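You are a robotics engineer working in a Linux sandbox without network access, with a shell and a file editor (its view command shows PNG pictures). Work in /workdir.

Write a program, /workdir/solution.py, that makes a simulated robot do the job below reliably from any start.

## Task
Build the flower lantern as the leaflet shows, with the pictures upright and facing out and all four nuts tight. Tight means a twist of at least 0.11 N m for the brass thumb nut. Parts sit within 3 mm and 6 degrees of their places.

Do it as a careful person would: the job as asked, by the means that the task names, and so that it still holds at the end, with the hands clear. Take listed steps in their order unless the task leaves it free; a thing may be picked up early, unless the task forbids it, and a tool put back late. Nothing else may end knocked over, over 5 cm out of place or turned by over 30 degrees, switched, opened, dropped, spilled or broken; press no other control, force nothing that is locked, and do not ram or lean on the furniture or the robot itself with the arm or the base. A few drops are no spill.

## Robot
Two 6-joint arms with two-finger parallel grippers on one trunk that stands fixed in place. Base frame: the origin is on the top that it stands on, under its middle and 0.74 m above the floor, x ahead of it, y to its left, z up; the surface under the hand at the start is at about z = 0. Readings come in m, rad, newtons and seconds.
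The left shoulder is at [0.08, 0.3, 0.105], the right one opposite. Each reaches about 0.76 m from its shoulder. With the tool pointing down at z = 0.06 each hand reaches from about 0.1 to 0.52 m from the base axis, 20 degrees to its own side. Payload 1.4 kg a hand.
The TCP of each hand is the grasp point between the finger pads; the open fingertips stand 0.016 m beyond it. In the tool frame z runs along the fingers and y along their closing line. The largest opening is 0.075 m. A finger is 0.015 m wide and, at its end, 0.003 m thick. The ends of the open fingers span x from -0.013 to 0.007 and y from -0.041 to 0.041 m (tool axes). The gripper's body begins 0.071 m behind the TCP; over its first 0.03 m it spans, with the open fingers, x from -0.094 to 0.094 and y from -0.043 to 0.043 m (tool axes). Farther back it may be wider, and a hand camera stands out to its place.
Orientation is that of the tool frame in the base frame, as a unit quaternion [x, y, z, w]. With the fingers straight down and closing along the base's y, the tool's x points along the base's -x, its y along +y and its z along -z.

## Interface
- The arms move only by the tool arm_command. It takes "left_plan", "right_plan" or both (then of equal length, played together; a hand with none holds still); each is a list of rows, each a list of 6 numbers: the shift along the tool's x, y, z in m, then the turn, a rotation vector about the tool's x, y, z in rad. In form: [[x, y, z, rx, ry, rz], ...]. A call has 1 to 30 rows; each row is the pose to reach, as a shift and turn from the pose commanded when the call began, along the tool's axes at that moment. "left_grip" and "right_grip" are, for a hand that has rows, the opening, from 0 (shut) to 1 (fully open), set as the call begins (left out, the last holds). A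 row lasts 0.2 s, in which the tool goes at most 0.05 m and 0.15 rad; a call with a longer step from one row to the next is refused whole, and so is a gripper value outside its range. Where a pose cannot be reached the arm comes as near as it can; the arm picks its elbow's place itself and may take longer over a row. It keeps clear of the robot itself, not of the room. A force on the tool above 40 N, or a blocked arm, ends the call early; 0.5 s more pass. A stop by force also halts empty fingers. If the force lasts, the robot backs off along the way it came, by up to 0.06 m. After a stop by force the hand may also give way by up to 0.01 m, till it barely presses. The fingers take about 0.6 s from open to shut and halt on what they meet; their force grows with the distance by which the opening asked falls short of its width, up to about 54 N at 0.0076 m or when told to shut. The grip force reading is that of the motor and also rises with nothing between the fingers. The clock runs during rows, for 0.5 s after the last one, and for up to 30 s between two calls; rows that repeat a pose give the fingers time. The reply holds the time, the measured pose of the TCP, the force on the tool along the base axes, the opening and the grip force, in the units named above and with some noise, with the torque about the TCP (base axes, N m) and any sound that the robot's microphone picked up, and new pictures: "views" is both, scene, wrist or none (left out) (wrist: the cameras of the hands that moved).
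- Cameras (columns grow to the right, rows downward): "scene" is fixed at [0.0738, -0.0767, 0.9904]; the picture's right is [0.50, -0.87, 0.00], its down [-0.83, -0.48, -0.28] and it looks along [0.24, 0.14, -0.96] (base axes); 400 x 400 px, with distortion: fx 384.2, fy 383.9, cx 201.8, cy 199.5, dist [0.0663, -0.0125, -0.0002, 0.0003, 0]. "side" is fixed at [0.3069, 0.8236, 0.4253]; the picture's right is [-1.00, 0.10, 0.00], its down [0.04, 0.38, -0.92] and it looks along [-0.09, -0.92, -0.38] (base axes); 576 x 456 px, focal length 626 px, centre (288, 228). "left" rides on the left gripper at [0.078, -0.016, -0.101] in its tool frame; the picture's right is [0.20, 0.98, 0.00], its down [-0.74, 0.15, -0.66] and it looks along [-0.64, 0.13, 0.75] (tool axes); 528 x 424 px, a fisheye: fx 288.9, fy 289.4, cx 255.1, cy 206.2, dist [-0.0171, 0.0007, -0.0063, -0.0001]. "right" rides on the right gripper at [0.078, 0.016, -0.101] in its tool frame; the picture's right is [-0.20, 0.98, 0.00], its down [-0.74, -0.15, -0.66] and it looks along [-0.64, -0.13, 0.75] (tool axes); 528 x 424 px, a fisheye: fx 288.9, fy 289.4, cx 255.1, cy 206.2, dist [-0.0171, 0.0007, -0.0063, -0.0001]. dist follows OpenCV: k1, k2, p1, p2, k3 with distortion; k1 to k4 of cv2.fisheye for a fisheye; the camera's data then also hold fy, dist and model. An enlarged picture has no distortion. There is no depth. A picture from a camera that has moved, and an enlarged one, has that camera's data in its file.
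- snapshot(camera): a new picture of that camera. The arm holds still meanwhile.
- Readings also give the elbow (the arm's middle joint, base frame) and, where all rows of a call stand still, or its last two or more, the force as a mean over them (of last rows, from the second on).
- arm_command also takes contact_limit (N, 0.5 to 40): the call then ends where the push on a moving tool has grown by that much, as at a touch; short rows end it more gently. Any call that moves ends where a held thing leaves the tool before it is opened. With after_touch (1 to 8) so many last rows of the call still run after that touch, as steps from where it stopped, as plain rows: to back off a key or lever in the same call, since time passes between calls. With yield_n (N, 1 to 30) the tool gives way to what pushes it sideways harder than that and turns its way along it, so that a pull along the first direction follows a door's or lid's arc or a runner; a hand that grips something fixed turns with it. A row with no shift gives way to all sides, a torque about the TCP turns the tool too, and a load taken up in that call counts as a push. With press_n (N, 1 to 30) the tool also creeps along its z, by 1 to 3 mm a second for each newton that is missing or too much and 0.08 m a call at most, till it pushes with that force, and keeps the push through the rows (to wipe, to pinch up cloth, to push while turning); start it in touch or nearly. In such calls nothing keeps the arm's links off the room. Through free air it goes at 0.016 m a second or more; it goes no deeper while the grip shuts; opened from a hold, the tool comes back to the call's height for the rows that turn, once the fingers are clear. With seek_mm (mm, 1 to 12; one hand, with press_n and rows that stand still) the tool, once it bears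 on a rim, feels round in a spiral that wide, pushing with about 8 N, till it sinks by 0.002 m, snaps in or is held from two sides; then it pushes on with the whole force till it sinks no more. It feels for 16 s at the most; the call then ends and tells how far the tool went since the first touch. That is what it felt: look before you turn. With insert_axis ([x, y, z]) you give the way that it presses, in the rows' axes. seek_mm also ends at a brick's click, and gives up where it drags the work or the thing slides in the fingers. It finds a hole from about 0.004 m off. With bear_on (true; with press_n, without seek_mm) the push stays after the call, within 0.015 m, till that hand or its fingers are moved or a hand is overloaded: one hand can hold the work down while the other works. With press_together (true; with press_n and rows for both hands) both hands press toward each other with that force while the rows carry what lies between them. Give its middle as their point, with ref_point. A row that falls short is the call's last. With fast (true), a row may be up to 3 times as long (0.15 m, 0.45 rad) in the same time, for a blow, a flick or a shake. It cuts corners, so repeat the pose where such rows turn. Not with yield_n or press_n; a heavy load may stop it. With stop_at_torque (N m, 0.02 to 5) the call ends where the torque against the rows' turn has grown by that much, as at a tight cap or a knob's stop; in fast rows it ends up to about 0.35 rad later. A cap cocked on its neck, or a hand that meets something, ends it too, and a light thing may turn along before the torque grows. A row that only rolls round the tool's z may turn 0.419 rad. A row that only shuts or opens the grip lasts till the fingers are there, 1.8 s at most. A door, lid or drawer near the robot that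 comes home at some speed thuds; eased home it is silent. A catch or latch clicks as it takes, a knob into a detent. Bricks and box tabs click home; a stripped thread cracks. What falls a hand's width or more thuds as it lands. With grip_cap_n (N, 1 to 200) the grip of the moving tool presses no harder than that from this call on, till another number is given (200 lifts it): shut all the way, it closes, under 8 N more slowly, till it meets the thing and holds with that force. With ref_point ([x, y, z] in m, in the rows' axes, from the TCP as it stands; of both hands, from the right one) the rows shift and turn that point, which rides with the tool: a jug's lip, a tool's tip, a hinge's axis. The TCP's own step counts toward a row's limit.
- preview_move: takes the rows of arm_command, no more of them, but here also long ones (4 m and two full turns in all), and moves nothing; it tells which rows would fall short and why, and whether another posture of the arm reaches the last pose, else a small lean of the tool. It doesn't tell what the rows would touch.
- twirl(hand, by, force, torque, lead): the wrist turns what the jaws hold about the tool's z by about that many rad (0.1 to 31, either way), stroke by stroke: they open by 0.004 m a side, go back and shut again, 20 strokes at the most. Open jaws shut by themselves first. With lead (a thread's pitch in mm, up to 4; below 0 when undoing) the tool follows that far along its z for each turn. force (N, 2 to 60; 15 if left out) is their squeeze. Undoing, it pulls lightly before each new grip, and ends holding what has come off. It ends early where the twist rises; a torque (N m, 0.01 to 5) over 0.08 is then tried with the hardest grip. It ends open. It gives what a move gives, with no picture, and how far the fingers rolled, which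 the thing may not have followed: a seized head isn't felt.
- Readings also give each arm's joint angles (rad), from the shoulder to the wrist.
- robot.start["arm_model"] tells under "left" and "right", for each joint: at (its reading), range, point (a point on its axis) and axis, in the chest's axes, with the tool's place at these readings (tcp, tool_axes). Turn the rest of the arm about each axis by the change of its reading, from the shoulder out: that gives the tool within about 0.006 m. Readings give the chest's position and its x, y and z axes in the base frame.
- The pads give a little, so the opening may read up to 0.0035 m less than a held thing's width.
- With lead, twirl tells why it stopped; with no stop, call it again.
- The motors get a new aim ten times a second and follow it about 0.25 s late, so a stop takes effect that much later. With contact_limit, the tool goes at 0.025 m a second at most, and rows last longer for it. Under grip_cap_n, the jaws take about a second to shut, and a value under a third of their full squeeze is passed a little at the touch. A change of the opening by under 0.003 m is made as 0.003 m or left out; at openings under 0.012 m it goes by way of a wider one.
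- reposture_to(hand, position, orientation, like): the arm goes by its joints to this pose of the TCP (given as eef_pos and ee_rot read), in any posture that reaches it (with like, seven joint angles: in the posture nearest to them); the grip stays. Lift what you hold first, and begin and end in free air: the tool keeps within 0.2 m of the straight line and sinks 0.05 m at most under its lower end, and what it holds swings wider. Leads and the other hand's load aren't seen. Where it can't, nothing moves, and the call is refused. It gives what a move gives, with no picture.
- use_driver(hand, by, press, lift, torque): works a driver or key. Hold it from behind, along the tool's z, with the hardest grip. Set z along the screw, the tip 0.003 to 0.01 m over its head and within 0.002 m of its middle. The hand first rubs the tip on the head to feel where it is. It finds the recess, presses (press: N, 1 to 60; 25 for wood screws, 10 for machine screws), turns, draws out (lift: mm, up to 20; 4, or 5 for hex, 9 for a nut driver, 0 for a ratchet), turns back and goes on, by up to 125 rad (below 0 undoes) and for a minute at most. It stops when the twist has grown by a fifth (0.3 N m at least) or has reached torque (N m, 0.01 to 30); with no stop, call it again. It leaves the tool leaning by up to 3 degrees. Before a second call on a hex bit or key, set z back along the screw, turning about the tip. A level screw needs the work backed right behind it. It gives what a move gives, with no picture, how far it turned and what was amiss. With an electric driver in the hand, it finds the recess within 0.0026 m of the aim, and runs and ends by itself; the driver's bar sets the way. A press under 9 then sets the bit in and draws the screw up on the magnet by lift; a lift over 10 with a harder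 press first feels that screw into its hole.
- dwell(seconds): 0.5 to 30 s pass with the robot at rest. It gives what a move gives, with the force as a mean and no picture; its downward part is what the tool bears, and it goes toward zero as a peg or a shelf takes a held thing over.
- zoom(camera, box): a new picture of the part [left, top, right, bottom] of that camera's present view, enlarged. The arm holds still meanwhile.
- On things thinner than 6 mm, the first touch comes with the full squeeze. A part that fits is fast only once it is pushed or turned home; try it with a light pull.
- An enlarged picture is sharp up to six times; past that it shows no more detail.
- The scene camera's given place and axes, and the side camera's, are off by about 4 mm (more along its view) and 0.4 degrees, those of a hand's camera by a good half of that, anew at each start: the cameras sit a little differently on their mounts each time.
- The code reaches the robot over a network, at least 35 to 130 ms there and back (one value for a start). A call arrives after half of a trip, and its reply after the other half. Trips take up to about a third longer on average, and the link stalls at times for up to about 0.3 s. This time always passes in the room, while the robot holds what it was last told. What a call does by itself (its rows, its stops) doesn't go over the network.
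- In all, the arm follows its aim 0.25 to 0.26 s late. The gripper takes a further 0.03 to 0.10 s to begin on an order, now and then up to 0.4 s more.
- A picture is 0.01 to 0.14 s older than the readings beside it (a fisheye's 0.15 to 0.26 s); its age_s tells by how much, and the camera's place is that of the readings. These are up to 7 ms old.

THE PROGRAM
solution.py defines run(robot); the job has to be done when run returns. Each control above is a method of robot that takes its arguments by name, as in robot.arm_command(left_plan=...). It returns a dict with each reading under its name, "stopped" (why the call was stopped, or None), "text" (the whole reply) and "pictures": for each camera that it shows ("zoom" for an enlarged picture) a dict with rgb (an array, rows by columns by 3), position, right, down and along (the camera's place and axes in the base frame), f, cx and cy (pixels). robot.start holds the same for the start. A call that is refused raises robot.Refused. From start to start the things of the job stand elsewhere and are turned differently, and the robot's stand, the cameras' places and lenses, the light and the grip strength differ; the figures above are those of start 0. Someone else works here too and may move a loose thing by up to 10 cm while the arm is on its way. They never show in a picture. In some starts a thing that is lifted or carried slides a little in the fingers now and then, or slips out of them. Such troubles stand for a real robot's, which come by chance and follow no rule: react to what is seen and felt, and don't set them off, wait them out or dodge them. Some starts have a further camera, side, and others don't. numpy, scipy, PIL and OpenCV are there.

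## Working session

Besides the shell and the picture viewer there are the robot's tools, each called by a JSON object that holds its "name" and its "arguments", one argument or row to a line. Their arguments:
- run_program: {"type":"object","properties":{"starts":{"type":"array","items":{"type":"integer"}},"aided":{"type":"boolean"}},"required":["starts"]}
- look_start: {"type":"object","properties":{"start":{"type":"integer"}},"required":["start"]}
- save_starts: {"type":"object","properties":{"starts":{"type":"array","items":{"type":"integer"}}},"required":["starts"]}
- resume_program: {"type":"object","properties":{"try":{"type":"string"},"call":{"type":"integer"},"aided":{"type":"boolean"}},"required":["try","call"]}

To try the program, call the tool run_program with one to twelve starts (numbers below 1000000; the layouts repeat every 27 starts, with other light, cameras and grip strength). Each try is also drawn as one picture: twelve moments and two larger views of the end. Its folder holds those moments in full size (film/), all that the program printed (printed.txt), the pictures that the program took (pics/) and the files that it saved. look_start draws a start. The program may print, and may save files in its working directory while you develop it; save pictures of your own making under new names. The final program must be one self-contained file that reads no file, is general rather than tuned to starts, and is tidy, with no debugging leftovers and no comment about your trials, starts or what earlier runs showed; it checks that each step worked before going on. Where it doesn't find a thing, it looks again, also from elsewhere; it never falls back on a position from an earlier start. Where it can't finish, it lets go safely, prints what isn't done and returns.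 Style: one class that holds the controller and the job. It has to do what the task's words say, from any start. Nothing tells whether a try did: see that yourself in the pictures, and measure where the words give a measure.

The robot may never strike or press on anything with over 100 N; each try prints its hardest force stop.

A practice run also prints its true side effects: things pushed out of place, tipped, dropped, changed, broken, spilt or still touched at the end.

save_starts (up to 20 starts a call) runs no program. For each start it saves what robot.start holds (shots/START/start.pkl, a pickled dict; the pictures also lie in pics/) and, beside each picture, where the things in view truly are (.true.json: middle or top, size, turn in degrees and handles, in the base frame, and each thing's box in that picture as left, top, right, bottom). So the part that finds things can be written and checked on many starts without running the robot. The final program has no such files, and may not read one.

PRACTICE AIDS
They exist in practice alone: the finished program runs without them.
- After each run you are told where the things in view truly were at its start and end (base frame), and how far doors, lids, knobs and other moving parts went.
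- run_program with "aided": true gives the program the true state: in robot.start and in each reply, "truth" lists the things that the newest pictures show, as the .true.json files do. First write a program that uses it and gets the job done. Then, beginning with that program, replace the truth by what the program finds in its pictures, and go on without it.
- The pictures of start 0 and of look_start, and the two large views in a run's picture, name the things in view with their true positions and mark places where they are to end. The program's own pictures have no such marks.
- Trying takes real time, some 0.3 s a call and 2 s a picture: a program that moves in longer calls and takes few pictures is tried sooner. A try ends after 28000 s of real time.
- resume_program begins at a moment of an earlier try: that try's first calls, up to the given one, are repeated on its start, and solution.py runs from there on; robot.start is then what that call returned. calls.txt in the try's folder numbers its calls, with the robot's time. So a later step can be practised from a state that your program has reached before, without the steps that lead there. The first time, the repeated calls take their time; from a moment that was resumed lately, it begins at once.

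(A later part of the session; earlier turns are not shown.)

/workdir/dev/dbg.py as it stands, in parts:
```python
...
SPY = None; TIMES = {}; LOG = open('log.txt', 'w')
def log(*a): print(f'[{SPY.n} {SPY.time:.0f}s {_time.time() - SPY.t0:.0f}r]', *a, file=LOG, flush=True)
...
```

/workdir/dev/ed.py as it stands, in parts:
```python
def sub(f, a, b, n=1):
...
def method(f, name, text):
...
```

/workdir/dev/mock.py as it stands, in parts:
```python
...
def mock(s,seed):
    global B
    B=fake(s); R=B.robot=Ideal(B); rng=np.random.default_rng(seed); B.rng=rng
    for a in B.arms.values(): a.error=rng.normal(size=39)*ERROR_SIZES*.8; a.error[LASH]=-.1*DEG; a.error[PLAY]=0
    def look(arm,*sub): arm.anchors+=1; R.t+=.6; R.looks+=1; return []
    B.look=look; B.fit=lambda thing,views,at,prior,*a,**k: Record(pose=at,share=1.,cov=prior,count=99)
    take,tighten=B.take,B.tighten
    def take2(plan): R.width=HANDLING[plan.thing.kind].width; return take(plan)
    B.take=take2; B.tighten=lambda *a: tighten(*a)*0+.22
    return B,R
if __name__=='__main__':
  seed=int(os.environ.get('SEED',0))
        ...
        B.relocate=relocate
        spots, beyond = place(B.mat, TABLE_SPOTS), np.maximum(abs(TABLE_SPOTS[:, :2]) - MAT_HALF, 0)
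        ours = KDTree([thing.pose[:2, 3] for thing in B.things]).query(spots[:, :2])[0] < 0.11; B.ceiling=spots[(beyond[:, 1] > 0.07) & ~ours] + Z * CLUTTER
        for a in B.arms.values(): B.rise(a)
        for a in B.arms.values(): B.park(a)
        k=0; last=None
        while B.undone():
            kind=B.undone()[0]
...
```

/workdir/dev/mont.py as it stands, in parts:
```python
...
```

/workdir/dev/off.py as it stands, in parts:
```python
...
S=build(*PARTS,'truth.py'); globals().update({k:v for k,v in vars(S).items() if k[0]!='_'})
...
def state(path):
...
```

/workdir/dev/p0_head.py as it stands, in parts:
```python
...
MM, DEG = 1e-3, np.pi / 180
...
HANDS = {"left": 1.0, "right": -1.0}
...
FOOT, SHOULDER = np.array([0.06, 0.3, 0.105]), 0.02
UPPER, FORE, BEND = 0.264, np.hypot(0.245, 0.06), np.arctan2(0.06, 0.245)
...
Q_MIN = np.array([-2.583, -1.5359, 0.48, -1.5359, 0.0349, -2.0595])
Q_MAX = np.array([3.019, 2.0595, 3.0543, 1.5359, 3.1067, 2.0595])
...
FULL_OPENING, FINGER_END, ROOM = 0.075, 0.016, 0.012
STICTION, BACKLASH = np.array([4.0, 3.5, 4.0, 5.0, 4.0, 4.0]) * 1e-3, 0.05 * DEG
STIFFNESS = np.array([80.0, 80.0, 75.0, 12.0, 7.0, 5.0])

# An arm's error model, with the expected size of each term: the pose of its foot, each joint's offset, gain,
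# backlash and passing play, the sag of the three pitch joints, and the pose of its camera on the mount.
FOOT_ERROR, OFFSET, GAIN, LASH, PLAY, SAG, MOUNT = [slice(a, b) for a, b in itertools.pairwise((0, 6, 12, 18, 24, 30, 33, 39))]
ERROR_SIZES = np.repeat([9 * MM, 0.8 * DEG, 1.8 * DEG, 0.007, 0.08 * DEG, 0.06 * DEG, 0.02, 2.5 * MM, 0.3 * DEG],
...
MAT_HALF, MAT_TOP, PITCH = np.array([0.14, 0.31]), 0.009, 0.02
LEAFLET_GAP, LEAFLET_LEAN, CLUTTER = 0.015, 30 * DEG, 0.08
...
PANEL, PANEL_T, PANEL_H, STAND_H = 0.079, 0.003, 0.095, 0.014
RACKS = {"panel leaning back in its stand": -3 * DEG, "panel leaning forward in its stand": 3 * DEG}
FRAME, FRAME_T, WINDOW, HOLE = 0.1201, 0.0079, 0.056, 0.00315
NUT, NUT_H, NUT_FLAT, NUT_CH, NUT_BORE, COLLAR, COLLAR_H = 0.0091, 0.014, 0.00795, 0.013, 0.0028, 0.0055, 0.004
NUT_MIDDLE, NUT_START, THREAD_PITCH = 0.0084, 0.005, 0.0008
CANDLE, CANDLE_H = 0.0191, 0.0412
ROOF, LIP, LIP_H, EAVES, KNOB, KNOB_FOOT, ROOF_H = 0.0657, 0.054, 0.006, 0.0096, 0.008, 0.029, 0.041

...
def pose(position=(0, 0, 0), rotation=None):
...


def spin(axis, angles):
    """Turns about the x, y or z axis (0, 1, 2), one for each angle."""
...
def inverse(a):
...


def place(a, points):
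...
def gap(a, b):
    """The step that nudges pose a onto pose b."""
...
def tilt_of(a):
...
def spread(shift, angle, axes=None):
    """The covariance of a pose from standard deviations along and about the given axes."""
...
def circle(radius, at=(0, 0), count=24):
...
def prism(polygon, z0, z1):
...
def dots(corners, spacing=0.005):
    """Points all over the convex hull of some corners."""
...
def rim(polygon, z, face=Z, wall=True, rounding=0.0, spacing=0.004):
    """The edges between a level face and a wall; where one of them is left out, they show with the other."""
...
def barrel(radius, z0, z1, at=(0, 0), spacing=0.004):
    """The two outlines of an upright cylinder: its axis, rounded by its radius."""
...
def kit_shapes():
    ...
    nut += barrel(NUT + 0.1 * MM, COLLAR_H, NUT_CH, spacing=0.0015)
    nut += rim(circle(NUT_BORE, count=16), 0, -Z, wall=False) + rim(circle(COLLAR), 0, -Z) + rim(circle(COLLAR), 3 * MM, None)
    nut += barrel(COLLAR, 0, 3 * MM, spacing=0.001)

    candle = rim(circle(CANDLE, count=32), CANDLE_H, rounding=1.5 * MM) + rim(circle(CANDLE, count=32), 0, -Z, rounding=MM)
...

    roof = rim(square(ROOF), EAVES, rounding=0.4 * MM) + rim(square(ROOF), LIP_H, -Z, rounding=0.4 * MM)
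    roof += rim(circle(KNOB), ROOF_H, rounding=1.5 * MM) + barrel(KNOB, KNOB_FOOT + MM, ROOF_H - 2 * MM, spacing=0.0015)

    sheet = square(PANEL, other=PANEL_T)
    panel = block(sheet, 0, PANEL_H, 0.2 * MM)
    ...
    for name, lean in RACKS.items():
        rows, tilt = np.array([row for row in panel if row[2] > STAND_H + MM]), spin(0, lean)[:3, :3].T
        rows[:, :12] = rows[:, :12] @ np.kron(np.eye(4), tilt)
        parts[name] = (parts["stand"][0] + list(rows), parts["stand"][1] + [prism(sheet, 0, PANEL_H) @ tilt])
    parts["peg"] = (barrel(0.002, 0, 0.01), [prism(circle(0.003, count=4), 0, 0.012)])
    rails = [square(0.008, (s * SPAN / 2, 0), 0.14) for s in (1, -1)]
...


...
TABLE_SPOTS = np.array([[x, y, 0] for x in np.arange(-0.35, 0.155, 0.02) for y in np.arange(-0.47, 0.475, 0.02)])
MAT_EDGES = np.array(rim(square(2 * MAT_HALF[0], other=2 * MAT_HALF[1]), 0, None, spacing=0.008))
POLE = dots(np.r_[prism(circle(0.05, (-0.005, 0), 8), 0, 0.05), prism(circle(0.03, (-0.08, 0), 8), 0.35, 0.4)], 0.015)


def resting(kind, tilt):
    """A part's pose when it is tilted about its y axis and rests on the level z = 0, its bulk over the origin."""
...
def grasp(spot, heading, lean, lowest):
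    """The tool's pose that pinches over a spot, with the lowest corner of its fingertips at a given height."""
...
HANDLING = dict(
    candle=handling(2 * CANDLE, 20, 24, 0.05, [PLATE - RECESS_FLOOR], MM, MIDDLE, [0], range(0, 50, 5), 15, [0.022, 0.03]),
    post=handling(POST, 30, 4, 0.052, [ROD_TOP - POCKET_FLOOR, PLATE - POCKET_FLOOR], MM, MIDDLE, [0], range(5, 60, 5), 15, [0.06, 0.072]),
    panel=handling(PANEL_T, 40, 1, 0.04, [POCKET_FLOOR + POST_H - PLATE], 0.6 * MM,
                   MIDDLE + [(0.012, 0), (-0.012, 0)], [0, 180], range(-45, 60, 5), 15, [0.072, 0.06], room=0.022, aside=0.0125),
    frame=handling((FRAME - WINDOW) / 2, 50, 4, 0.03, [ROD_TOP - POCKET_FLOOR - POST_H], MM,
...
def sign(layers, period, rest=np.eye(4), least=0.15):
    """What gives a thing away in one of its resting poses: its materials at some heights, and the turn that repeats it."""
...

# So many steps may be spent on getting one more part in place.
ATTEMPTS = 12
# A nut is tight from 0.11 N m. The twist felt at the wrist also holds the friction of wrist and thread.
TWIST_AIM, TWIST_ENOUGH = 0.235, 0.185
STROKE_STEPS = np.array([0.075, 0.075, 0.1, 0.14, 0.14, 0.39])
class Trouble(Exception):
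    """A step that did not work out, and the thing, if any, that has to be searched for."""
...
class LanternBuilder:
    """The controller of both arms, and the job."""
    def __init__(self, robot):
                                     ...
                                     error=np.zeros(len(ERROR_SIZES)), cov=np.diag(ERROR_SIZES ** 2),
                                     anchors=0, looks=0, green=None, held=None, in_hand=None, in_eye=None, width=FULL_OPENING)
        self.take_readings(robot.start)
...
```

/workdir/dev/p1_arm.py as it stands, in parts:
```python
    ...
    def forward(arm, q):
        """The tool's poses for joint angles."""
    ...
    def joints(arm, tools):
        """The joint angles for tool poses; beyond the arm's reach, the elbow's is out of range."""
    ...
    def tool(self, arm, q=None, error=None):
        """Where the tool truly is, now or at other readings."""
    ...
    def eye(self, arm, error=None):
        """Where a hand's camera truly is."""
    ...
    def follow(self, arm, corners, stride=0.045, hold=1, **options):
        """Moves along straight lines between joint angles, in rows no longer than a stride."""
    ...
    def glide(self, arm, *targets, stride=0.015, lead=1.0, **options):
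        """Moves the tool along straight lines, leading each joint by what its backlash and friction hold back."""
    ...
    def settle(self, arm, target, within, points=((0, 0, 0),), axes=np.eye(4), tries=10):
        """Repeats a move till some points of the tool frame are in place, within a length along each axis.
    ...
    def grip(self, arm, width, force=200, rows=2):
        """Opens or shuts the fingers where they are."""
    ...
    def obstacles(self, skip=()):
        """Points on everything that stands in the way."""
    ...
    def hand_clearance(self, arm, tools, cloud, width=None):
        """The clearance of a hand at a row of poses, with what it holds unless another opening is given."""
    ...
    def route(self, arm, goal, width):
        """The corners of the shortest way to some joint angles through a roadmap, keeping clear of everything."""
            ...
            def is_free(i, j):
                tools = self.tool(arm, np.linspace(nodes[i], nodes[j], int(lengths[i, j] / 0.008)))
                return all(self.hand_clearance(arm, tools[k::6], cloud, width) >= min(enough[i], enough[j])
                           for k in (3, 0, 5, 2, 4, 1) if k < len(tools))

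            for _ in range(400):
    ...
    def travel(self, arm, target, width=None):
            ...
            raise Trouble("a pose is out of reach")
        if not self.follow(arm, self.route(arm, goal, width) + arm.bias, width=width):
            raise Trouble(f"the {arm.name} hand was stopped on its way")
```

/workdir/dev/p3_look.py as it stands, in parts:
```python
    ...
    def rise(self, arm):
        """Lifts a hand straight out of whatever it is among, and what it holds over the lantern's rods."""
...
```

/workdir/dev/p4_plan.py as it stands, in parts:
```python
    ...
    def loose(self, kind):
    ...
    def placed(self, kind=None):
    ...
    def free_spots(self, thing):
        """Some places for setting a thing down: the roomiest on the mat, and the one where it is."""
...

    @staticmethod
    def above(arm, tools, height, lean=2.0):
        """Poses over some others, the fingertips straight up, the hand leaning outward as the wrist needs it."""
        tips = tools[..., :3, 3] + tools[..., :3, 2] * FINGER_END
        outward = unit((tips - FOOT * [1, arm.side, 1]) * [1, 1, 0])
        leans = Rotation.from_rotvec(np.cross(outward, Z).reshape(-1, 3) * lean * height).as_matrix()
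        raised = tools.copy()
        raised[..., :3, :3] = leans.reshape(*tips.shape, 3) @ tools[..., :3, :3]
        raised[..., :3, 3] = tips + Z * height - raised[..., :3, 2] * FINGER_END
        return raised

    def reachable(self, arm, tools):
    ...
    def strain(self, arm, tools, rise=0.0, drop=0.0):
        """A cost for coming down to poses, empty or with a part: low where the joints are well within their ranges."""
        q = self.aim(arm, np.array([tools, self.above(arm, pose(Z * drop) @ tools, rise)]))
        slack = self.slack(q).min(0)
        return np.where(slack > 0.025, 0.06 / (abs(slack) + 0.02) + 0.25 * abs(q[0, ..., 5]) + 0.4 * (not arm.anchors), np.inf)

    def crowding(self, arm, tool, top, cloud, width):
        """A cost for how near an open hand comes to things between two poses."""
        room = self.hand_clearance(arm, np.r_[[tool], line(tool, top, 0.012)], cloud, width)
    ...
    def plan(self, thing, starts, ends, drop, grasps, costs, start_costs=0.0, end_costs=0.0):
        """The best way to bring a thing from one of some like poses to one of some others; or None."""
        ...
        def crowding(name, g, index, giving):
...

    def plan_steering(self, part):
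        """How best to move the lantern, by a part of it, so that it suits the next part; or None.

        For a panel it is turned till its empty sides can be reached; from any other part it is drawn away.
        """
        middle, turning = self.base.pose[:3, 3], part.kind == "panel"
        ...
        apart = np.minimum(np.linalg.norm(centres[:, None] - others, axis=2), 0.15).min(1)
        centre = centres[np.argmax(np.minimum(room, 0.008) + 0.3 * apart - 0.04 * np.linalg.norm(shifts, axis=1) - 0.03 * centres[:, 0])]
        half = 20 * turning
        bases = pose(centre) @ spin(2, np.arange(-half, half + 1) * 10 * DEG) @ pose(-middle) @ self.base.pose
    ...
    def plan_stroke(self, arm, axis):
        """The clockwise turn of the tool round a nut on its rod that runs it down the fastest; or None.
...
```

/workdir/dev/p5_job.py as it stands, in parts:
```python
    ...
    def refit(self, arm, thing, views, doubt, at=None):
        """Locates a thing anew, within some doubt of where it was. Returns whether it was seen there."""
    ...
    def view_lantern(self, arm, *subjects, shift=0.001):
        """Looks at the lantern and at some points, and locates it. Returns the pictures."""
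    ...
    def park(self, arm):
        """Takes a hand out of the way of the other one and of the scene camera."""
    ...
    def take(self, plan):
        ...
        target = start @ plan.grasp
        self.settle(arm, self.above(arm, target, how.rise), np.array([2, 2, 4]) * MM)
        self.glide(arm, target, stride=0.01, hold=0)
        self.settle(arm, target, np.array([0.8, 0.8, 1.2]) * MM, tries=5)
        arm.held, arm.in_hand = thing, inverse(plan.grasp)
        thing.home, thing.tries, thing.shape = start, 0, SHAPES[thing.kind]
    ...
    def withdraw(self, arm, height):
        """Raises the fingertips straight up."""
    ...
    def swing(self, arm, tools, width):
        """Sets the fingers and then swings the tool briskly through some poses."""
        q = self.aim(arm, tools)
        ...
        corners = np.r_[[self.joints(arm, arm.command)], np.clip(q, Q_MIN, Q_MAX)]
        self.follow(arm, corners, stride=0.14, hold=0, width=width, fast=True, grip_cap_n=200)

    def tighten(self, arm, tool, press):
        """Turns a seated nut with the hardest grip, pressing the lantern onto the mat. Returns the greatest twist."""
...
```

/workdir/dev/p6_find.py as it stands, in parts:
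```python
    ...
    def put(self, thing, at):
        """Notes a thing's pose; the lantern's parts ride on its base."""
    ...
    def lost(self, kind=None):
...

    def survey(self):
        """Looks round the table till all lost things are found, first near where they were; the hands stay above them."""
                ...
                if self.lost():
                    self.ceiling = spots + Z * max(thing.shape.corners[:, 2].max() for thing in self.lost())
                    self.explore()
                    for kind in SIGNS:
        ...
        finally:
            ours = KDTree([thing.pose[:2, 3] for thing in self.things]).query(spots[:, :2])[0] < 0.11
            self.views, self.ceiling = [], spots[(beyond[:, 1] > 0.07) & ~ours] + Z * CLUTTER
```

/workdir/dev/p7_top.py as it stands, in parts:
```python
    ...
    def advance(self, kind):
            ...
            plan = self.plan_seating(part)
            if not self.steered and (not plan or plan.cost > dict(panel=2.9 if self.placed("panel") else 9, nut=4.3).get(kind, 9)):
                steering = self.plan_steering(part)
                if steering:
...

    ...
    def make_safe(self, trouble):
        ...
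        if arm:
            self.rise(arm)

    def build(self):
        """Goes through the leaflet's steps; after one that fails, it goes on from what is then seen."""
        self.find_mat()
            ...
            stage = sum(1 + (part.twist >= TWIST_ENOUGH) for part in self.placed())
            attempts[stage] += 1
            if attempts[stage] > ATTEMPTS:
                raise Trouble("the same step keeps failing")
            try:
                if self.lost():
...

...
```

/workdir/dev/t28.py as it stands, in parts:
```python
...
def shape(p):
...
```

```bash
cd /workdir/dev && rm -rf bak && mkdir bak && cp p*.py xh.py bak/ && cat > e1.py <<'E'
from ed import *
# roof
sub('p0_head.py',"ROOF, LIP, LIP_H, EAVES, KNOB, KNOB_FOOT, ROOF_H = 0.0657, 0.054, 0.006, 0.0096, 0.008, 0.029, 0.041",
 "ROOF, LIP, LIP_H, EAVES, DOME, KNOB, KNOB_FOOT, ROOF_H = 0.066, 0.054, 0.007, 0.0098, 0.031, 0.009, 0.0287, 0.0407")
sub('p0_head.py',"""    roof += rim(circle(KNOB), ROOF_H, rounding=1.5 * MM) + barrel(KNOB, KNOB_FOOT + MM, ROOF_H - 2 * MM, spacing=0.0015)
""","""    roof += rim(circle(KNOB), ROOF_H, rounding=1.8 * MM) + barrel(KNOB, KNOB_FOOT + MM, ROOF_H - 2 * MM, spacing=0.0015)
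    roof += rim(circle(KNOB), KNOB_FOOT, -Z, rounding=0.3 * MM) + rim(circle(DOME, count=32), EAVES, wall=False, spacing=1)
""")
# racks
sub('p0_head.py','''RACKS = {"panel leaning back in its stand": -3 * DEG, "panel leaning forward in its stand": 3 * DEG}''',
 '''SLOT_PLAY, RACKS = 3 * DEG, {f"panel leaning by {lean} degrees in its stand": lean * DEG for lean in (-3, 3, -4.5, 4.5, -6, 6)}''')
sub('p0_head.py','''        rows, tilt = np.array([row for row in panel if row[2] > STAND_H + MM]), spin(0, lean)[:3, :3].T
        rows[:, :12] = rows[:, :12] @ np.kron(np.eye(4), tilt)
        parts[name] = (parts["stand"][0] + list(rows), parts["stand"][1] + [prism(sheet, 0, PANEL_H) @ tilt])
''','''        rows, play = np.array([row for row in panel if row[2] > STAND_H + MM]), np.sign(lean) * SLOT_PLAY
        tilt = spin(0, play) @ pose(Z * STAND_H, X * (lean - play)) @ pose(-Z * STAND_H)
        rows[:, :12] = np.c_[place(tilt, rows[:, :3]), rows[:, 3:12] @ np.kron(np.eye(3), tilt[:3, :3].T)]
        parts[name] = (parts["stand"][0] + list(rows), parts["stand"][1] + [place(tilt, prism(sheet, 0, PANEL_H))])
''')
sub('p0_head.py','room=0.022, aside','room=0.027, aside')
# self collision
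sub('p0_head.py','''STIFFNESS = np.array([80.0, 80.0, 75.0, 12.0, 7.0, 5.0])
''','''STIFFNESS = np.array([80.0, 80.0, 75.0, 12.0, 7.0, 5.0])

# The left hand's camera and motors in its tool frame, and how far they stay from the axes of the arm's first links.
HAND_BALLS = (((0.087, -0.018, -0.112, 1), 0.072), ((-0.025, 0, -0.12, 1), 0.137))
''')
method('p1_arm.py','slack','''
    def slack(self, q):
        """How far joint angles are from their stops, and from folding the hand onto the arm's foot or upper arm."""
        tools, upper = self.forward(self.arms["left"], q * [0, 1, 1, 1, 1, 1]), spin(1, q[..., 1])[..., :3, 2]
        slack = np.minimum(q - Q_MIN, Q_MAX - q).min(-1)
        for centre, radius in HAND_BALLS:
            point = (tools @ centre)[..., :3] - FOOT
            from_foot, point = point - Z * np.clip(point[..., 2:], -FOOT[2], 0), point - X * SHOULDER
            from_arm = point - upper * np.clip((point * upper).sum(-1, keepdims=True), 0, UPPER)
            slack = np.minimum(slack, 3 * (np.linalg.norm([from_foot, from_arm], axis=-1).min(0) - radius))
        return slack
''')
sub('p0_head.py','''POLE = dots(np.r_[prism(circle(0.05, (-0.005, 0), 8), 0, 0.05), prism(circle(0.03, (-0.08, 0), 8), 0.35, 0.4)], 0.015)
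''','''SIDE_SPOTS = np.array([[x, side * y, z] for x in np.arange(-0.35, 0.155, 0.02) for y in np.arange(0.375, 0.66, 0.02)
                       for side in (1, -1) for z in (0.02, 0.05, CLUTTER)])
POLE = dots(np.r_[prism(circle(0.05, (-0.005, 0), 8), 0, 0.05), prism(circle(0.03, (-0.08, 0), 8), 0.35, 0.4)], 0.015)
''')
sub('p1_arm.py','''                tools = self.tool(arm, np.linspace(nodes[i], nodes[j], int(lengths[i, j] / 0.008)))
                return all(self.hand_clearance(arm, tools[k::6], cloud, width) >= min(enough[i], enough[j])
                           for k in (3, 0, 5, 2, 4, 1) if k < len(tools))
''','''                leg = np.linspace(nodes[i], nodes[j], int(lengths[i, j] / 0.008))
                tools, slack = self.tool(arm, leg), self.slack(leg)
                return slack.min() >= min(slack[0], slack[-1], 0) and all(
                    self.hand_clearance(arm, tools[k::6], cloud, width) >= min(enough[i], enough[j])
                    for k in (3, 0, 5, 2, 4, 1) if k < len(tools))
''')
sub('p1_arm.py','''        if not self.follow(arm, self.route(arm, goal, width) + arm.bias, width=width):
            raise Trouble(f"the {arm.name} hand was stopped on its way")''','''        if not self.follow(arm, self.route(arm, goal, width) + arm.bias, width=width) or abs(arm.q - goal).max() > 0.1:
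            raise Trouble(f"the {arm.name} hand was stopped on its way")''')
sub('p0_head.py','anchors=0, looks=0,','shunned=[], anchors=0, looks=0,')
sub('p4_plan.py','''        slack = self.slack(q).min(0)
        return np.where(slack > 0.025, 0.06 / (abs(slack) + 0.02) + 0.25 * abs(q[0, ..., 5]) + 0.4 * (not arm.anchors), np.inf)
''','''        slack = self.slack(q).min(0)
        cost = 0.06 / (abs(slack) + 0.02) + 0.25 * abs(q[0, ..., 5]) + 0.4 * (not arm.anchors)
        cost = cost + sum(np.exp(-((q[0] - failed) ** 2).sum(-1) / 0.15) for failed in arm.shunned)
        return np.where(slack > 0.025, cost, np.inf)
''')
sub('p4_plan.py','''"""A cost for coming down to poses, empty or with a part: low where the joints are well within their ranges."""''',
 '''"""A cost for coming down to poses: low where the joints are well within their ranges and no step has just failed."""''')
sub('p5_job.py','''        self.settle(arm, self.above(arm, target, how.rise), np.array([2, 2, 4]) * MM)
        self.glide(arm, target, stride=0.01, hold=0)
        self.settle(arm, target, np.array([0.8, 0.8, 1.2]) * MM, tries=5)
''','''        if not (self.settle(arm, self.above(arm, target, how.rise), np.array([2, 2, 4]) * MM)
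                and self.glide(arm, target, stride=0.01, hold=0)):
            raise Trouble(f"the {arm.name} hand does not get to the {thing.kind}")
        self.settle(arm, target, np.array([0.8, 0.8, 1.2]) * MM, tries=5)
        if np.linalg.norm((self.tool(arm) - target)[:3, 3]) > 0.005:
            raise Trouble(f"the {arm.name} hand is held up on its way down to the {thing.kind}")
''')
sub('p6_find.py','''            ours = KDTree([thing.pose[:2, 3] for thing in self.things]).query(spots[:, :2])[0] < 0.11
            self.views, self.ceiling = [], spots[(beyond[:, 1] > 0.07) & ~ours] + Z * CLUTTER
''','''            self.views, self.ceiling = [], self.clutter()
''')
sub('p6_find.py','''    def survey(self):''','''    def clutter(self):
        """Points on whatever may stand to the left and right of the mat, where none of the kit's parts is."""
        spots = place(self.mat, SIDE_SPOTS) - Z * MAT_TOP
        return spots[KDTree([thing.pose[:2, 3] for thing in self.things]).query(spots[:, :2])[0] > 0.045 + 0.8 * spots[:, 2]]

    def survey(self):''')
sub('p6_find.py','''                    self.ceiling = spots + Z * max(thing.shape.corners[:, 2].max() for thing in self.lost())
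''','''                    self.ceiling = np.r_[self.clutter(), spots + Z * max(thing.shape.corners[:, 2].max() for thing in self.lost())]
''')
sub('p7_top.py','''        if arm:
            self.rise(arm)

    def build''','''        if arm:
            arm.shunned.append(self.joints(arm, arm.command))
            self.rise(arm)

    def build''')
sub('p7_top.py','''            attempts[stage] += 1
''','''            attempts[stage] += 1
            for arm in self.arms.values():
                arm.shunned *= attempts[stage] > 1
''')
sub('mock.py','''        spots, beyond = place(B.mat, TABLE_SPOTS), np.maximum(abs(TABLE_SPOTS[:, :2]) - MAT_HALF, 0)
        ours = KDTree([thing.pose[:2, 3] for thing in B.things]).query(spots[:, :2])[0] < 0.11; B.ceiling=spots[(beyond[:, 1] > 0.07) & ~ours] + Z * CLUTTER
''','''        B.ceiling=B.clutter()
''')
sub('mock.py','''        for a in B.arms.values(): B.park(a)
    except''','''        for a in B.arms.values(): B.park(a)
        out.append('r '+' '.join(str(round(min(np.linalg.norm((n.pose[:3,3]-FOOT*[1,sd,1])[:2]) for sd in (1,-1))*100)) for n in B.placed('nut')))
    except''')
E
python3 e1.py && (SEED=1 python3 mock.py 0 2 4 6 8 10 12 14 17 19 21 23 25 > /tmp/m1.txt & SEED=1 python3 mock.py 1 3 5 7 9 11 13 16 18 20 22 24 26 > /tmp/m2.txt; wait); sort -n /tmp/m1.txt /tmp/m2.txt | cut -c1-260
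```

```text
 0 792s 378c 119l cpu22 can: r1.5 pos: r1.7 l2.1 l1.2 l1.5 pan: l1.6 l1.9 l2.0 l2.4 fra: l1.0 nut: l2.2 l2.4 l2.5 Sl0.2 l2.7 roo: l0.7 r 37 31 24 31
 1 836s 429c 117l cpu25 can: r1.5 pos: r0.9 r0.9 r1.0 r1.1 pan: r0.8 Sr8.8 r1.2 r1.9 Sr1.5 r1.0 fra: r0.8 nut: r3.9 r2.7 r2.9 r2.8 roo: r0.8 r 43 41 35 32
 2 896s 453c 129l cpu24 can: r1.7 pos: r1.3 l1.7 l1.1 l1.4 pan: l1.5 l1.4 Sl2.9 l1.2 l1.5 fra: l1.4 nut: l2.1 Tr2.3 l2.2 Tl1.4 r3.3 l3.1 roo: l1.0 r 33 43 34 42
 3 792s 380c 115l cpu27 can: r1.6 pos: r1.5 l2.2 l1.4 l1.4 pan: l1.9 l1.9 l1.9 l2.3 fra: l0.9 nut: l2.2 l3.8 l2.2 l3.8 roo: l0.6 r 39 32 26 34
 4 854s 394c 120l cpu22 can: r1.6 pos: l2.5 l1.7 l1.6 l2.3 pan: l2.4 l2.1 l2.3 Sl1.9 l1.7 fra: l1.0 nut: l2.3 l2.4 l2.7 l2.6 roo: l0.8 r 31 33 22 25
 5 762s 373c 108l cpu23 can: l1.6 pos: l1.4 l1.3 l1.2 l1.4 pan: l1.6 l1.6 l1.8 l2.1 fra: l1.4 nut: l2.2 l3.3 l2.3 l3.1 roo: l0.7 r 26 39 32 34
 6 914s 498c 128l cpu20 can: r1.8 pos: r2.1 l2.1 l1.3 l1.8 pan: l1.9 l2.4 l2.6 Sl1.9 l1.6 fra: l1.2 nut: l2.3 l2.5 l2.8 l2.9 roo: l1.0 r 44 45 35 36
 7 850s 415c 122l cpu22 can: r1.7 pos: r1.7 l2.1 l1.4 l1.7 pan: l1.8 l2.3 Sl3.3 l1.4 l1.5 fra: l1.1 nut: l2.2 l2.4 l2.6 r2.9 roo: l0.9 r 38 38 29 30
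 8 758s 362c 112l cpu25 can: r1.7 pos: r0.8 r0.8 r0.9 r0.9 pan: r0.9 Sr8.0 r1.1 r1.5 Sr1.5 r1.0 fra: r0.5 nut: r2.4 r2.5 r2.4 r2.4 roo: r0.5 r 36 34 27 25
 9 851s 458c 120l cpu25 can: r1.5 pos: r1.0 r1.1 r1.2 r1.3 pan: r1.2 Sr9.7 r1.5 r1.9 Sr1.8 r1.3 fra: r1.1 nut: r2.2 r2.6 r3.4 Sr0.2 r2.6 roo: r0.7 r 36 35 28 26
10 807s 400c 118l cpu29 can: r1.8 pos: r1.1 r1.0 r1.1 r1.1 pan: r1.0 Sr9.2 r1.5 r2.0 Sr1.7 r1.2 fra: r0.8 nut: Tr3.1 Tr1.9 r2.6 r2.5 r2.5 r2.5 roo: r0.8 r 26 32 23 34
11 843s 430c 123l cpu26 can: r1.7 pos: r1.1 r1.2 r1.3 r1.4 pan: r1.2 r2.7 Sr4.5 r1.3 l2.9 fra: r0.9 nut: r2.5 r2.5 r2.7 Sr0.2 r2.7 roo: r0.9 r 37 37 28 28
12 835s 423c 117l cpu23 can: r1.6 pos: r1.3 l2.0 l1.3 l1.4 pan: l1.5 l1.9 l1.9 l2.4 fra: l1.0 nut: l2.2 l2.3 r2.9 l2.4 roo: l0.6 r 36 23 30 31
13 839s 446c 117l cpu22 can: r1.6 pos: r1.3 r1.2 r1.4 r1.4 pan: r1.5 r2.3 Sr5.1 r1.7 r2.4 fra: r1.1 nut: r4.0 r2.8 r3.3 r2.7 roo: r0.9 r 43 39 36 31
14 862s 468c 126l cpu26 can: r1.7 pos: r1.2 r1.1 r1.3 r1.3 pan: r1.2 Sr12.0 r1.3 Sr7.1 r1.3 Sr1.9 r1.4 fra: r1.4 nut: r2.6 r2.9 r3.0 r3.5 roo: r1.1 r 41 44 36 32
16 768s 371c 113l cpu26 can: r1.7 pos: r1.0 r0.9 r0.9 r1.0 pan: r0.9 Sr9.2 r1.3 r2.4 Sr1.6 r1.1 fra: r0.7 nut: r2.1 r2.4 r2.4 r2.7 roo: r0.6 r 35 37 29 26
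17 869s 440c 124l cpu17 can: r1.6 pos: r1.5 r1.8 l2.2 l1.6 pan: l2.5 l2.0 l2.3 Sl1.9 l1.6 fra: l1.5 nut: l2.4 l2.3 l2.7 l2.7 roo: l0.8 r 39 38 30 29
18 909s 464c 128l cpu25 can: r1.6 pos: l1.9 l1.2 l1.0 l1.1 pan: l1.4 l1.6 Sl3.2 l1.4 l1.6 fra: l1.2 nut: l2.2 Tr2.3 Tl1.4 r3.4 l2.6 l2.5 roo: l0.8 r 28 38 30 37
19 938s 501c 135l cpu20 can: r1.4 pos: r1.8 l2.4 l1.8 l1.9 pan: l2.3 l2.3 Sl5.9 l2.5 Sl2.4 l2.1 fra: l1.4 nut: l2.5 l2.6 l3.2 l3.3 roo: l1.7 r 45 45 36 37
20 904s 502c 130l cpu21 can: l1.6 pos: l1.5 l1.3 l1.5 l1.5 pan: l1.7 l2.2 l2.3 Sl1.8 l1.5 fra: l4.4 nut: l2.1 Tr2.9 Tl1.4 l2.8 l2.7 l2.9 roo: l0.9 r 39 41 30 32
21 803s 379c 112l cpu23 can: r1.7 pos: r1.0 r1.0 r1.0 r1.1 pan: r1.0 Sr9.4 r1.6 r1.9 Sr1.7 r1.2 fra: r0.7 nut: r2.6 r2.6 r2.4 r2.5 roo: r0.8 r 33 31 25 22
22 828s 432c 123l cpu22 can: r1.6 pos: r1.0 r1.1 r1.2 r1.2 pan: r1.0 Sr9.7 r1.1 Sr4.8 r1.6 r2.3 fra: r1.1 nut: r2.7 Tr1.8 r2.9 r2.8 r2.7 roo: r1.3 r 38 44 31 37
23 806s 410c 117l cpu20 can: r1.7 pos: r1.0 r1.0 r1.0 r1.1 pan: r1.0 Sr9.4 r1.5 r2.4 Sr1.8 r1.3 fra: r0.9 nut: r2.5 r2.7 r2.8 r2.8 roo: r0.9 r 41 39 33 30
24 829s 442c 113l cpu16 can: r1.7 pos: r1.0 r1.1 r1.2 r1.3 pan: r1.2 r2.1 Sr4.2 r1.5 r2.5 fra: r0.9 nut: r4.2 r2.6 r2.5 r2.9 roo: r0.9 r 42 37 35 29
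25 848s 408c 122l cpu22 can: r1.5 pos: r1.6 l2.4 l1.6 l1.7 pan: l1.9 l1.8 Sr3.4 l1.4 l1.8 fra: l1.0 nut: l2.2 l2.4 r2.9 l2.7 roo: l0.8 r 34 33 25 24
26 794s 396c 115l cpu24 can: r1.7 pos: r1.0 r1.0 r1.0 r1.1 pan: r1.0 Sr9.0 r1.3 r1.9 Sr1.6 r1.2 fra: r0.8 nut: r2.4 r2.7 r2.5 r2.9 roo: r0.8 r 39 37 31 28
```

```bash
cd /workdir/dev && grep -n "HAND_BALLS\|SIDE_SPOTS\|shunned" p*.py | cut -c1-140
```

```text
p0_head.py:36:HAND_BALLS = (((0.087, -0.018, -0.112, 1), 0.072), ((-0.025, 0, -0.12, 1), 0.137))
p0_head.py:310:SIDE_SPOTS = np.array([[x, side * y, z] for x in np.arange(-0.35, 0.155, 0.02) for y in np.arange(0.375, 0.66, 0.02)
p0_head.py:418:                                     shunned=[], anchors=0, looks=0, green=None, held=None, in_hand=None, in_eye=None, width=
p1_arm.py:31:        for centre, radius in HAND_BALLS:
p4_plan.py:49:        cost = cost + sum(np.exp(-((q[0] - failed) ** 2).sum(-1) / 0.15) for failed in arm.shunned)
p6_find.py:159:        spots = place(self.mat, SIDE_SPOTS) - Z * MAT_TOP
p7_top.py:70:            arm.shunned.append(self.joints(arm, arm.command))
p7_top.py:81:                arm.shunned *= attempts[stage] > 1
```

```bash
cd /workdir/dev && cat > e2.py <<'E'
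from ed import *
sub('p4_plan.py','''    def plan_steering(self, part):
        """How best to move the lantern, by a part of it, so that it suits the next part; or None.

        For a panel it is turned till its empty sides can be reached; from any other part it is drawn away.
        """''','''    @staticmethod
    def overreach(points):
        """How far some points lie beyond the range in which an arm turns the lantern's nuts with ease."""
        feet = np.array([FOOT[:2] * [1, side] for side in HANDS.values()])
        return np.maximum(np.linalg.norm(points[..., None, :2] - feet, axis=-1).min(-1) - EASY_REACH, 0)

    def plan_steering(self, part):
        """How best to move the lantern, by a part of it, so that it suits the next part; or None.

        It is drawn away from that part and toward an arm; for a panel it is also turned till its empty sides can be reached.
        """''')
sub('p4_plan.py','''        centre = centres[np.argmax(np.minimum(room, 0.008) + 0.3 * apart - 0.04 * np.linalg.norm(shifts, axis=1) - 0.03 * centres[:, 0])]
''','''        centre = centres[np.argmax(3 * np.minimum(room, 0.008) + 0.3 * apart - 0.2 * self.overreach(centres)
                                   - 0.04 * np.linalg.norm(shifts, axis=1))]
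        if not turning and np.linalg.norm(centre - middle) < 0.012:
            return None
''')
sub('p0_head.py','''# So many steps may be spent''','''# The lantern is moved for a part that would cost more to fit, and for nuts that are far from both arms' feet.
AWKWARD, EASY_REACH = dict(panel=2.9, nut=4.3), 0.32

# So many steps may be spent''')
sub('p7_top.py','''            if not self.steered and (not plan or plan.cost > dict(panel=2.9 if self.placed("panel") else 9, nut=4.3).get(kind, 9)):
''','''            awkward = not plan or plan.cost > (AWKWARD.get(kind, 9) if self.placed("panel") else 9)
            if not self.steered and (awkward or kind == "nut" and self.overreach(self.base.pose[:3, 3]) > 0.025):
''')
sub('p5_job.py','''        """Sets the fingers and then swings the tool briskly through some poses."""''','''        """Sets the fingers and then swings the tool briskly through some poses. Returns the twist left in the wrist."""''')
sub('p5_job.py','''        self.follow(arm, corners, stride=0.14, hold=0, width=width, fast=True, grip_cap_n=200)
''','''        self.follow(arm, corners, stride=0.14, hold=0, width=width, fast=True, grip_cap_n=200)
        return abs(corners[-1] - arm.q)[5] * STIFFNESS[5]
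''')
method('p5_job.py','screw','''
    def run_down(self, arm, stroke, height):
        """Turns a nut with a light grip for up to three strokes. Returns how many of them went freely."""
        rows, pitch = stroke.tools, THREAD_PITCH * stroke.angle / (2 * np.pi)
        for count in range(3):
            rows = pose(-Z * pitch * (height > (count + 1) * pitch)) @ rows
            twist = self.swing(arm, rows[1:], 2 * NUT - 0.0037)
            if self.stopped or arm.opening < arm.width + 0.7 * MM or twist > TWIST_SEATED and height < (count + 1) * pitch + 1.5 * MM:
                self.grip(arm, 2 * NUT + ROOM)
                return count
            self.swing(arm, rows[-2::-1], 2 * NUT + ROOM)
        return 3

    def screw(self, arm, nut):
        """Runs a nut down its rod, stroke by stroke, and tightens it once it resists or sinks no further."""
        before, strokes, tries, slips = np.inf, 3, 0, 0
        for _ in range(24):
            views = self.view_lantern(arm, place(nut.pose, nut.shape.corners), shift=0.002)
            rod = self.base.pose @ nut.seat
            guess = pose(Z * np.clip((nut.pose - rod)[2, 3], 0, NUT_START)) @ rod
            if not self.refit(arm, nut, views, spread([0.4 * MM, 0.4 * MM, MM], 0.1 * DEG), guess):
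                raise Trouble("a nut is not seen on its rod", nut)
            height = max((nut.pose - rod)[2, 3], 0.0)
            stroke = self.plan_stroke(arm, np.r_[nut.pose[:2, 3], rod[2, 3] + height])
            if not stroke or tries > 4 or slips > 3:
                break
            rows = stroke.tools
            self.glide(arm, *rows[:np.argmin([np.linalg.norm(gap(self.tool(arm), row)) for row in rows]) + 1][::-1], width=2 * NUT + ROOM)
            if height < 1.5 * MM and (strokes < 3 or height > before - 0.15 * MM):
                tries += 1
                self.settle(arm, rows[1], np.array([0.7, 0.7, 1.5]) * MM, tries=4)
                nut.twist = self.tighten(arm, rows[1], 10 + 2 * tries)
                if nut.twist > TWIST_ENOUGH:
                    return self.withdraw(arm, 0.03)
                before, strokes = np.inf, 3 * (nut.twist < 0.1)
            else:
                before, strokes = height, self.run_down(arm, stroke, height)
                slips += strokes < 3 and height > 3 * MM
                nut.on_base = pose(Z * max(height - strokes * THREAD_PITCH * stroke.angle / (2 * np.pi), 0)) @ nut.seat
                self.put(self.base, self.base.pose)
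        raise Trouble("a nut does not become tight")
''')
sub('p0_head.py','TWIST_AIM, TWIST_ENOUGH = 0.235, 0.185','TWIST_SEATED, TWIST_AIM, TWIST_ENOUGH = 0.075, 0.235, 0.185')
sub('mock.py','''B.tighten=lambda *a: tighten(*a)*0+.22''','''B.tighten=lambda *a: tighten(*a)*0+.22''')
open('xh.py','a').write('''
def _swing(old=LanternBuilder.swing):
    def new(B, arm, tools, width):
        t = SPY.time; r = old(B, arm, tools, width)
        log('   swing', 'shut' if width < .02 else 'open', len(tools), f'{SPY.time - t:.1f}s twist {r:.3f} open {arm.opening * 1e3:.1f}', 'dq', (B.joints(arm, arm.command) - arm.q) * 1e3, 'off', (B.tool(arm) - tools[-1])[:3, 3] * 1e3, 'q', arm.q)
        return r
    LanternBuilder.swing = new
_swing()
''')
E
python3 e2.py && (SEED=2 python3 mock.py 0 2 4 6 8 10 12 14 17 19 21 23 25 > /tmp/m1.txt & SEED=2 python3 mock.py 1 3 5 7 9 11 13 16 18 20 22 24 26 > /tmp/m2.txt; wait); sort -n /tmp/m1.txt /tmp/m2.txt | sed -e 's/can:.*pan:/pan:/' | cut -c1-260
```

```text
 0 895s 427c 126l cpu22 pan: l2.2 l2.5 l2.5 Sl1.7 l1.5 fra: l1.0 nut: l2.2 l2.4 l2.6 l2.8 roo: l0.7 r 35 35 26 26
 1 886s 484c 128l cpu26 pan: r1.2 Sr11.4 r1.3 Sr4.3 r2.0 r2.4 fra: r1.4 nut: Sr0.3 r3.5 r3.0 r4.3 r2.5 roo: r1.1 r 39 33 33 26
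 2 965s 482c 135l cpu26 pan: l2.0 l1.8 Sl3.7 l1.5 l1.9 fra: l1.3 nut: l2.3 Tl1.7 l2.4 Tr1.5 l2.6 l2.8 roo: l1.0 r 29 39 30 38
 3 892s 412c 122l cpu27 pan: l1.7 l2.0 l1.9 l2.5 fra: l1.0 nut: l2.2 l3.9 l2.3 l4.0 roo: l0.7 r 39 32 26 34
 4 934s 414c 121l cpu23 pan: l1.8 l1.6 l1.6 l2.0 fra: l0.9 nut: l2.3 l2.3 l2.5 l2.5 roo: l0.5 r 33 20 27 28
 5 874s 428c 115l cpu23 pan: l1.5 l1.5 l1.7 l2.0 fra: l1.4 nut: l2.2 l3.3 l2.3 l3.0 roo: l0.6 r 32 39 26 34
 6 912s 430c 128l cpu20 pan: l1.4 l1.8 l2.0 Sl1.6 l1.3 fra: l1.1 nut: Sl0.2 l2.1 l2.3 l2.4 l2.6 roo: l0.7 r 38 40 29 32
 7 907s 430c 124l cpu17 pan: l1.5 l1.8 Sl2.7 l1.2 l1.2 fra: l0.8 nut: l2.1 l2.2 l2.5 l2.7 roo: l0.7 r 38 38 29 30
 8 908s 425c 122l cpu17 pan: r1.2 Sr9.6 r1.4 r2.5 Sr1.8 r1.3 fra: r0.8 nut: r2.5 r2.7 r2.5 r2.8 roo: r0.8 r 36 33 28 24
 9 928s 450c 124l cpu21 pan: r1.1 Sr8.8 r1.3 r1.6 Sr1.8 r1.3 fra: r0.7 nut: r2.2 r2.5 Sr0.1 r4.1 r4.0 roo: r0.6 r 38 36 29 27
10 800s 409c 141l cpu39 pan: r1.2 Sr9.8 r1.1 Sr4.5 r1.7 r2.0 fra: r1.1 nut: Tr2.1 r2.6 r2.5 Tr2.0 Tr2.0 Tr2.0 Tr2.0 Tr2.0 Tr2.0 Tr1.9 Tr2.0 Tr1.9 Tr2.0 Tr1.9 Tr2.0 Tr1.9 Tr2.0 Tr1.9 FAIL AssertionError() 
11 895s 460c 120l cpu19 pan: r1.2 r2.5 Sr4.4 r1.6 r2.5 fra: r1.0 nut: r3.7 r2.7 r2.8 r3.9 roo: r1.0 r 36 41 28 34
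12 899s 410c 121l cpu17 pan: l1.5 l1.7 l1.8 l2.1 fra: l0.8 nut: l2.2 l2.3 l3.0 l2.6 roo: l0.5 r 23 36 30 31
13 934s 468c 125l cpu22 pan: r1.3 r1.9 Sr4.4 r1.4 r1.9 fra: r1.0 nut: Sr0.2 r3.3 r2.5 Sr0.2 r3.6 r2.6 roo: r0.7 r 41 36 34 28
14 950s 495c 131l cpu19 pan: r1.1 Sr10.2 r1.6 r2.2 Sr1.8 r1.3 fra: r1.1 nut: Sr0.2 r2.3 r2.6 r2.8 Sr0.2 r3.4 roo: r1.0 r 42 43 35 33
16 880s 429c 122l cpu18 pan: r1.0 Sr9.3 r1.4 r2.3 Sr1.7 r1.1 fra: r0.8 nut: r2.2 r2.5 r2.5 r2.8 roo: r0.7 r 36 38 29 27
17 911s 458c 129l cpu15 pan: l2.5 l2.1 l2.3 Sl2.0 l1.8 fra: l1.2 nut: l2.5 l2.4 l2.7 l2.7 roo: l0.8 r 38 37 30 28
18 1001s 480c 135l cpu18 pan: l1.3 l1.6 Sl3.2 l1.4 l1.6 fra: l1.1 nut: l2.2 Tr2.4 Tl1.4 r3.4 l2.3 l2.8 roo: l0.8 r 38 28 30 37
19 902s 434c 125l cpu16 pan: l1.6 l1.9 l2.2 l2.5 fra: l1.2 nut: Sl0.2 l2.2 l2.4 l2.3 l2.8 roo: l1.6 r 38 25 33 32
20 985s 489c 132l cpu20 pan: l1.5 l2.1 l2.3 Sl1.7 l1.4 fra: l4.3 nut: l2.1 Tr3.2 Tl1.5 r3.7 l2.6 l2.6 roo: l0.8 r 40 31 29 38
21 964s 424c 120l cpu16 pan: r1.0 Sr8.9 r1.4 r1.9 Sr1.8 r1.3 fra: r0.7 nut: r2.8 r2.6 r2.4 r2.6 roo: r0.9 r 33 33 24 24
22 958s 446c 129l cpu19 pan: r0.8 Sr8.5 r1.3 r1.6 Sr2.1 r1.6 fra: r0.8 nut: Sr0.1 r2.3 Tr1.7 Sr0.1 r2.4 r2.5 r2.4 roo: r0.8 r 37 36 27 29
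23 890s 446c 123l cpu15 pan: r1.2 Sr9.8 r1.9 r2.2 Sr1.8 r1.3 fra: r0.9 nut: r2.6 r2.7 r2.8 r2.8 roo: r0.9 r 38 36 30 27
24 924s 454c 124l cpu18 pan: r1.4 Sr9.4 r1.1 Sr4.4 r1.7 r2.4 fra: r1.1 nut: r4.4 r3.9 r3.5 r2.6 roo: r1.0 r 33 26 39 33
25 913s 469c 131l cpu16 pan: l2.3 l2.1 Sr3.8 l1.6 l1.8 fra: l1.1 nut: l2.3 l2.5 r3.0 l2.7 roo: l0.9 r 34 33 25 24
26 937s 436c 121l cpu15 pan: r1.0 Sr9.0 r1.3 r1.9 Sr1.6 r1.2 fra: r0.8 nut: r2.4 r2.6 r2.4 r2.7 roo: r0.7 r 38 35 30 26
```

```bash
cd /workdir/dev && cat > t34.py <<'E'
import mock
from mock import *
old=S.LanternBuilder.plan_tipping
def new(B,nut):
    p=old(B,nut)
    print('nut',nut.pose[:3,3]*1e3,'tilt',round(tilt_of(nut.pose)/DEG),'axis',round(np.arctan2(nut.pose[1,2],nut.pose[0,2])/DEG),'->',p and (p.arm.name,round(p.cost,1),p.end[:3,3]*1e3,round(tilt_of(p.end)/DEG),round(np.arctan2(p.end[1,2],p.end[0,2])/DEG)),'base',B.base.pose[:2,3]*1e3)
    if len(B.placed('nut'))>=2: pickle.dump({k:v for k,v in vars(B).items() if k!='robot' and not callable(v)},open('/workdir/runs/tip.pkl','wb'))
    return p
S.LanternBuilder.plan_tipping=new
sys.argv=['mock.py','10']; os.environ['SEED']='2'
src=open('mock.py').read().split("if __name__=='__main__':")[1]
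import textwrap; exec(textwrap.dedent(src).replace('k<20','k<9'))
E
python3 t34.py | cut -c1-200
```

```text
nut [ 193. -534.   14.] tilt 180 axis -28 -> ('right', np.float64(2.1), array([ 355., -520.,   23.]), 180, 150) base [ 333.45 -228.77]
nut [ 355.29 -519.62   23.  ] tilt 180 axis 150 -> ('right', np.float64(2.0), array([ 355.29, -519.62,   23.  ]), 180, 150) base [ 333.45 -228.77]
nut [ 355.36 -519.43   23.  ] tilt 180 axis 150 -> ('right', np.float64(2.0), array([ 355.36, -519.43,   23.  ]), 180, 150) base [ 333.45 -228.77]
nut [ 355.23 -519.47   23.  ] tilt 180 axis 150 -> ('right', np.float64(2.0), array([ 355.23, -519.47,   23.  ]), 180, 150) base [ 333.45 -228.77]
nut [ 355.11 -519.51   23.  ] tilt 180 axis 150 -> ('right', np.float64(2.0), array([ 355.11, -519.51,   23.  ]), 180, 150) base [ 333.45 -228.77]
10 671s 321c 108l cpu20 can: r1.7 pos: r1.1 r1.1 r1.1 r1.1 pan: r1.2 Sr9.8 r1.1 Sr4.5 r1.7 r2.0 fra: r1.1 nut: Tr2.1 r2.6 r2.5 Tr2.0 Tr2.0 Tr2.0 Tr2.0 FAIL AssertionError() 
```

```bash
cd /workdir/dev && cat > t35.py <<'E'
from off import *
B=state('tip'); B.robot=None
nut=[n for n in B.loose('nut') if tilt_of(n.pose)>1][0]
print([ (t.kind,np.round(t.pose[:2,3]*1e3)) for t in B.things if t.state in('loose','fixed')], B.mat[:3,3])
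def grasps(tilt, leans):
    return inverse(resting("nut", tilt)) @ np.array([grasp((0.0025 * (lean < -20), 0), heading * DEG, lean * DEG, 0.002) for heading, lean in leans])
how, cloud = HANDLING["nut"], B.obstacles([nut]); tipping=[(0, -32), (180, 47)]
arm=B.arms['right']; sp=B.free_spots(nut)
for spot in sp:
    spots=spot@how.turns; out=[]
    for tilt,z,gt in ((np.pi,0,np.pi),(np.pi-79*DEG,.002,np.pi),(np.pi/2,0,np.pi/2),(11*DEG,.002,np.pi/2)):
        for g in grasps(gt,tipping):
            tools=pose(Z*z)@spots@resting('nut',tilt)@g
            c=B.strain(arm,tools,how.rise) if not z else B.strain(arm,tools,drop=.03)
            ok=[i for i in np.flatnonzero(np.isfinite(c)) if np.isfinite(B.crowding(arm,tools[i],pose(Z*.03)@tools[i],cloud,how.gape))]
            out.append(f'{np.isfinite(c).sum()}/{len(ok)}')
    print(np.round(spot[:2,3]*1e3),' '.join(f'{o:6s}' for o in out))
E
python3 t35.py
```

```text
[('base', array([ 333., -229.])), ('roof', array([ 284., -474.])), ('nut', array([ 472., -276.])), ('nut', array([ 355., -520.])), ('peg', array([ 269., -125.])), ('peg', array([ 333., -125.])), ('peg', array([ 397., -125.])), ('peg', array([ 461., -125.])), ('rails', array([ 425., -410.])), ('stand', array([270., -25.])), ('stand', array([334., -25.])), ('stand', array([398., -25.])), ('stand', array([462., -25.]))] [ 0.37 -0.25  0.01]
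[ 355. -520.] 9/2    12/11  12/11  8/4    9/2    12/11  12/11  8/4   
[ 255. -360.] 18/4   6/3    6/3    15/3   18/4   6/3    6/3    15/3  
[ 295. -380.] 15/1   11/7   11/7   13/1   15/1   11/7   12/7   13/1  
[ 395. -520.] 7/2    13/9   12/10  6/3    7/2    13/9   12/10  6/3   
[ 255. -320.] 18/5   4/2    4/2    16/8   18/5   4/2    4/2    18/7  
[ 435. -520.] 6/2    13/7   11/8   6/2    6/2    13/7   11/8   6/3   
[ 475. -520.] 5/1    11/9   11/9   4/1    5/1    11/9   11/9   4/2   
[ 295. -340.] 16/3   11/7   10/6   13/3   16/3   11/7   11/7   14/3  
[ 475. -180.] 6/1    13/2   11/3   6/1    6/1    13/2   11/3   6/1   
[ 255. -400.] 19/3   8/5    8/5    14/4   19/3   8/5    8/5    15/4  
[ 475. -220.] 7/1    12/2   12/3   6/2    7/1    12/2   12/3   6/1   
[ 255. -160.] 16/4   11/4   10/5   13/4   16/4   11/4   10/4   14/4  
[ 415. -300.] 8/3    13/3   13/3   8/4    8/3    13/3   13/3   8/4   
[ 335. -400.] 12/1   12/7   12/7   10/0   12/1   12/7   12/7   10/0  
[ 435. -160.] 8/0    12/0   12/2   7/0    8/0    12/0   12/1   8/0   
[ 295. -100.] 11/0   12/6   12/6   10/0   11/0   12/6   12/6   10/0  
[ 455. -320.] 7/1    13/4   12/3   6/3    7/1    13/4   12/3   6/3   
[ 355. -100.] 9/0    12/3   12/4   8/0    9/0    12/3   12/4   9/0   
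[ 255. -100.] 14/4   11/6   11/6   12/4   14/4   11/6   11/6   12/4  
[ 375. -420.] 10/0   12/6   12/7   9/2    10/0   12/6   12/7   9/2   
```

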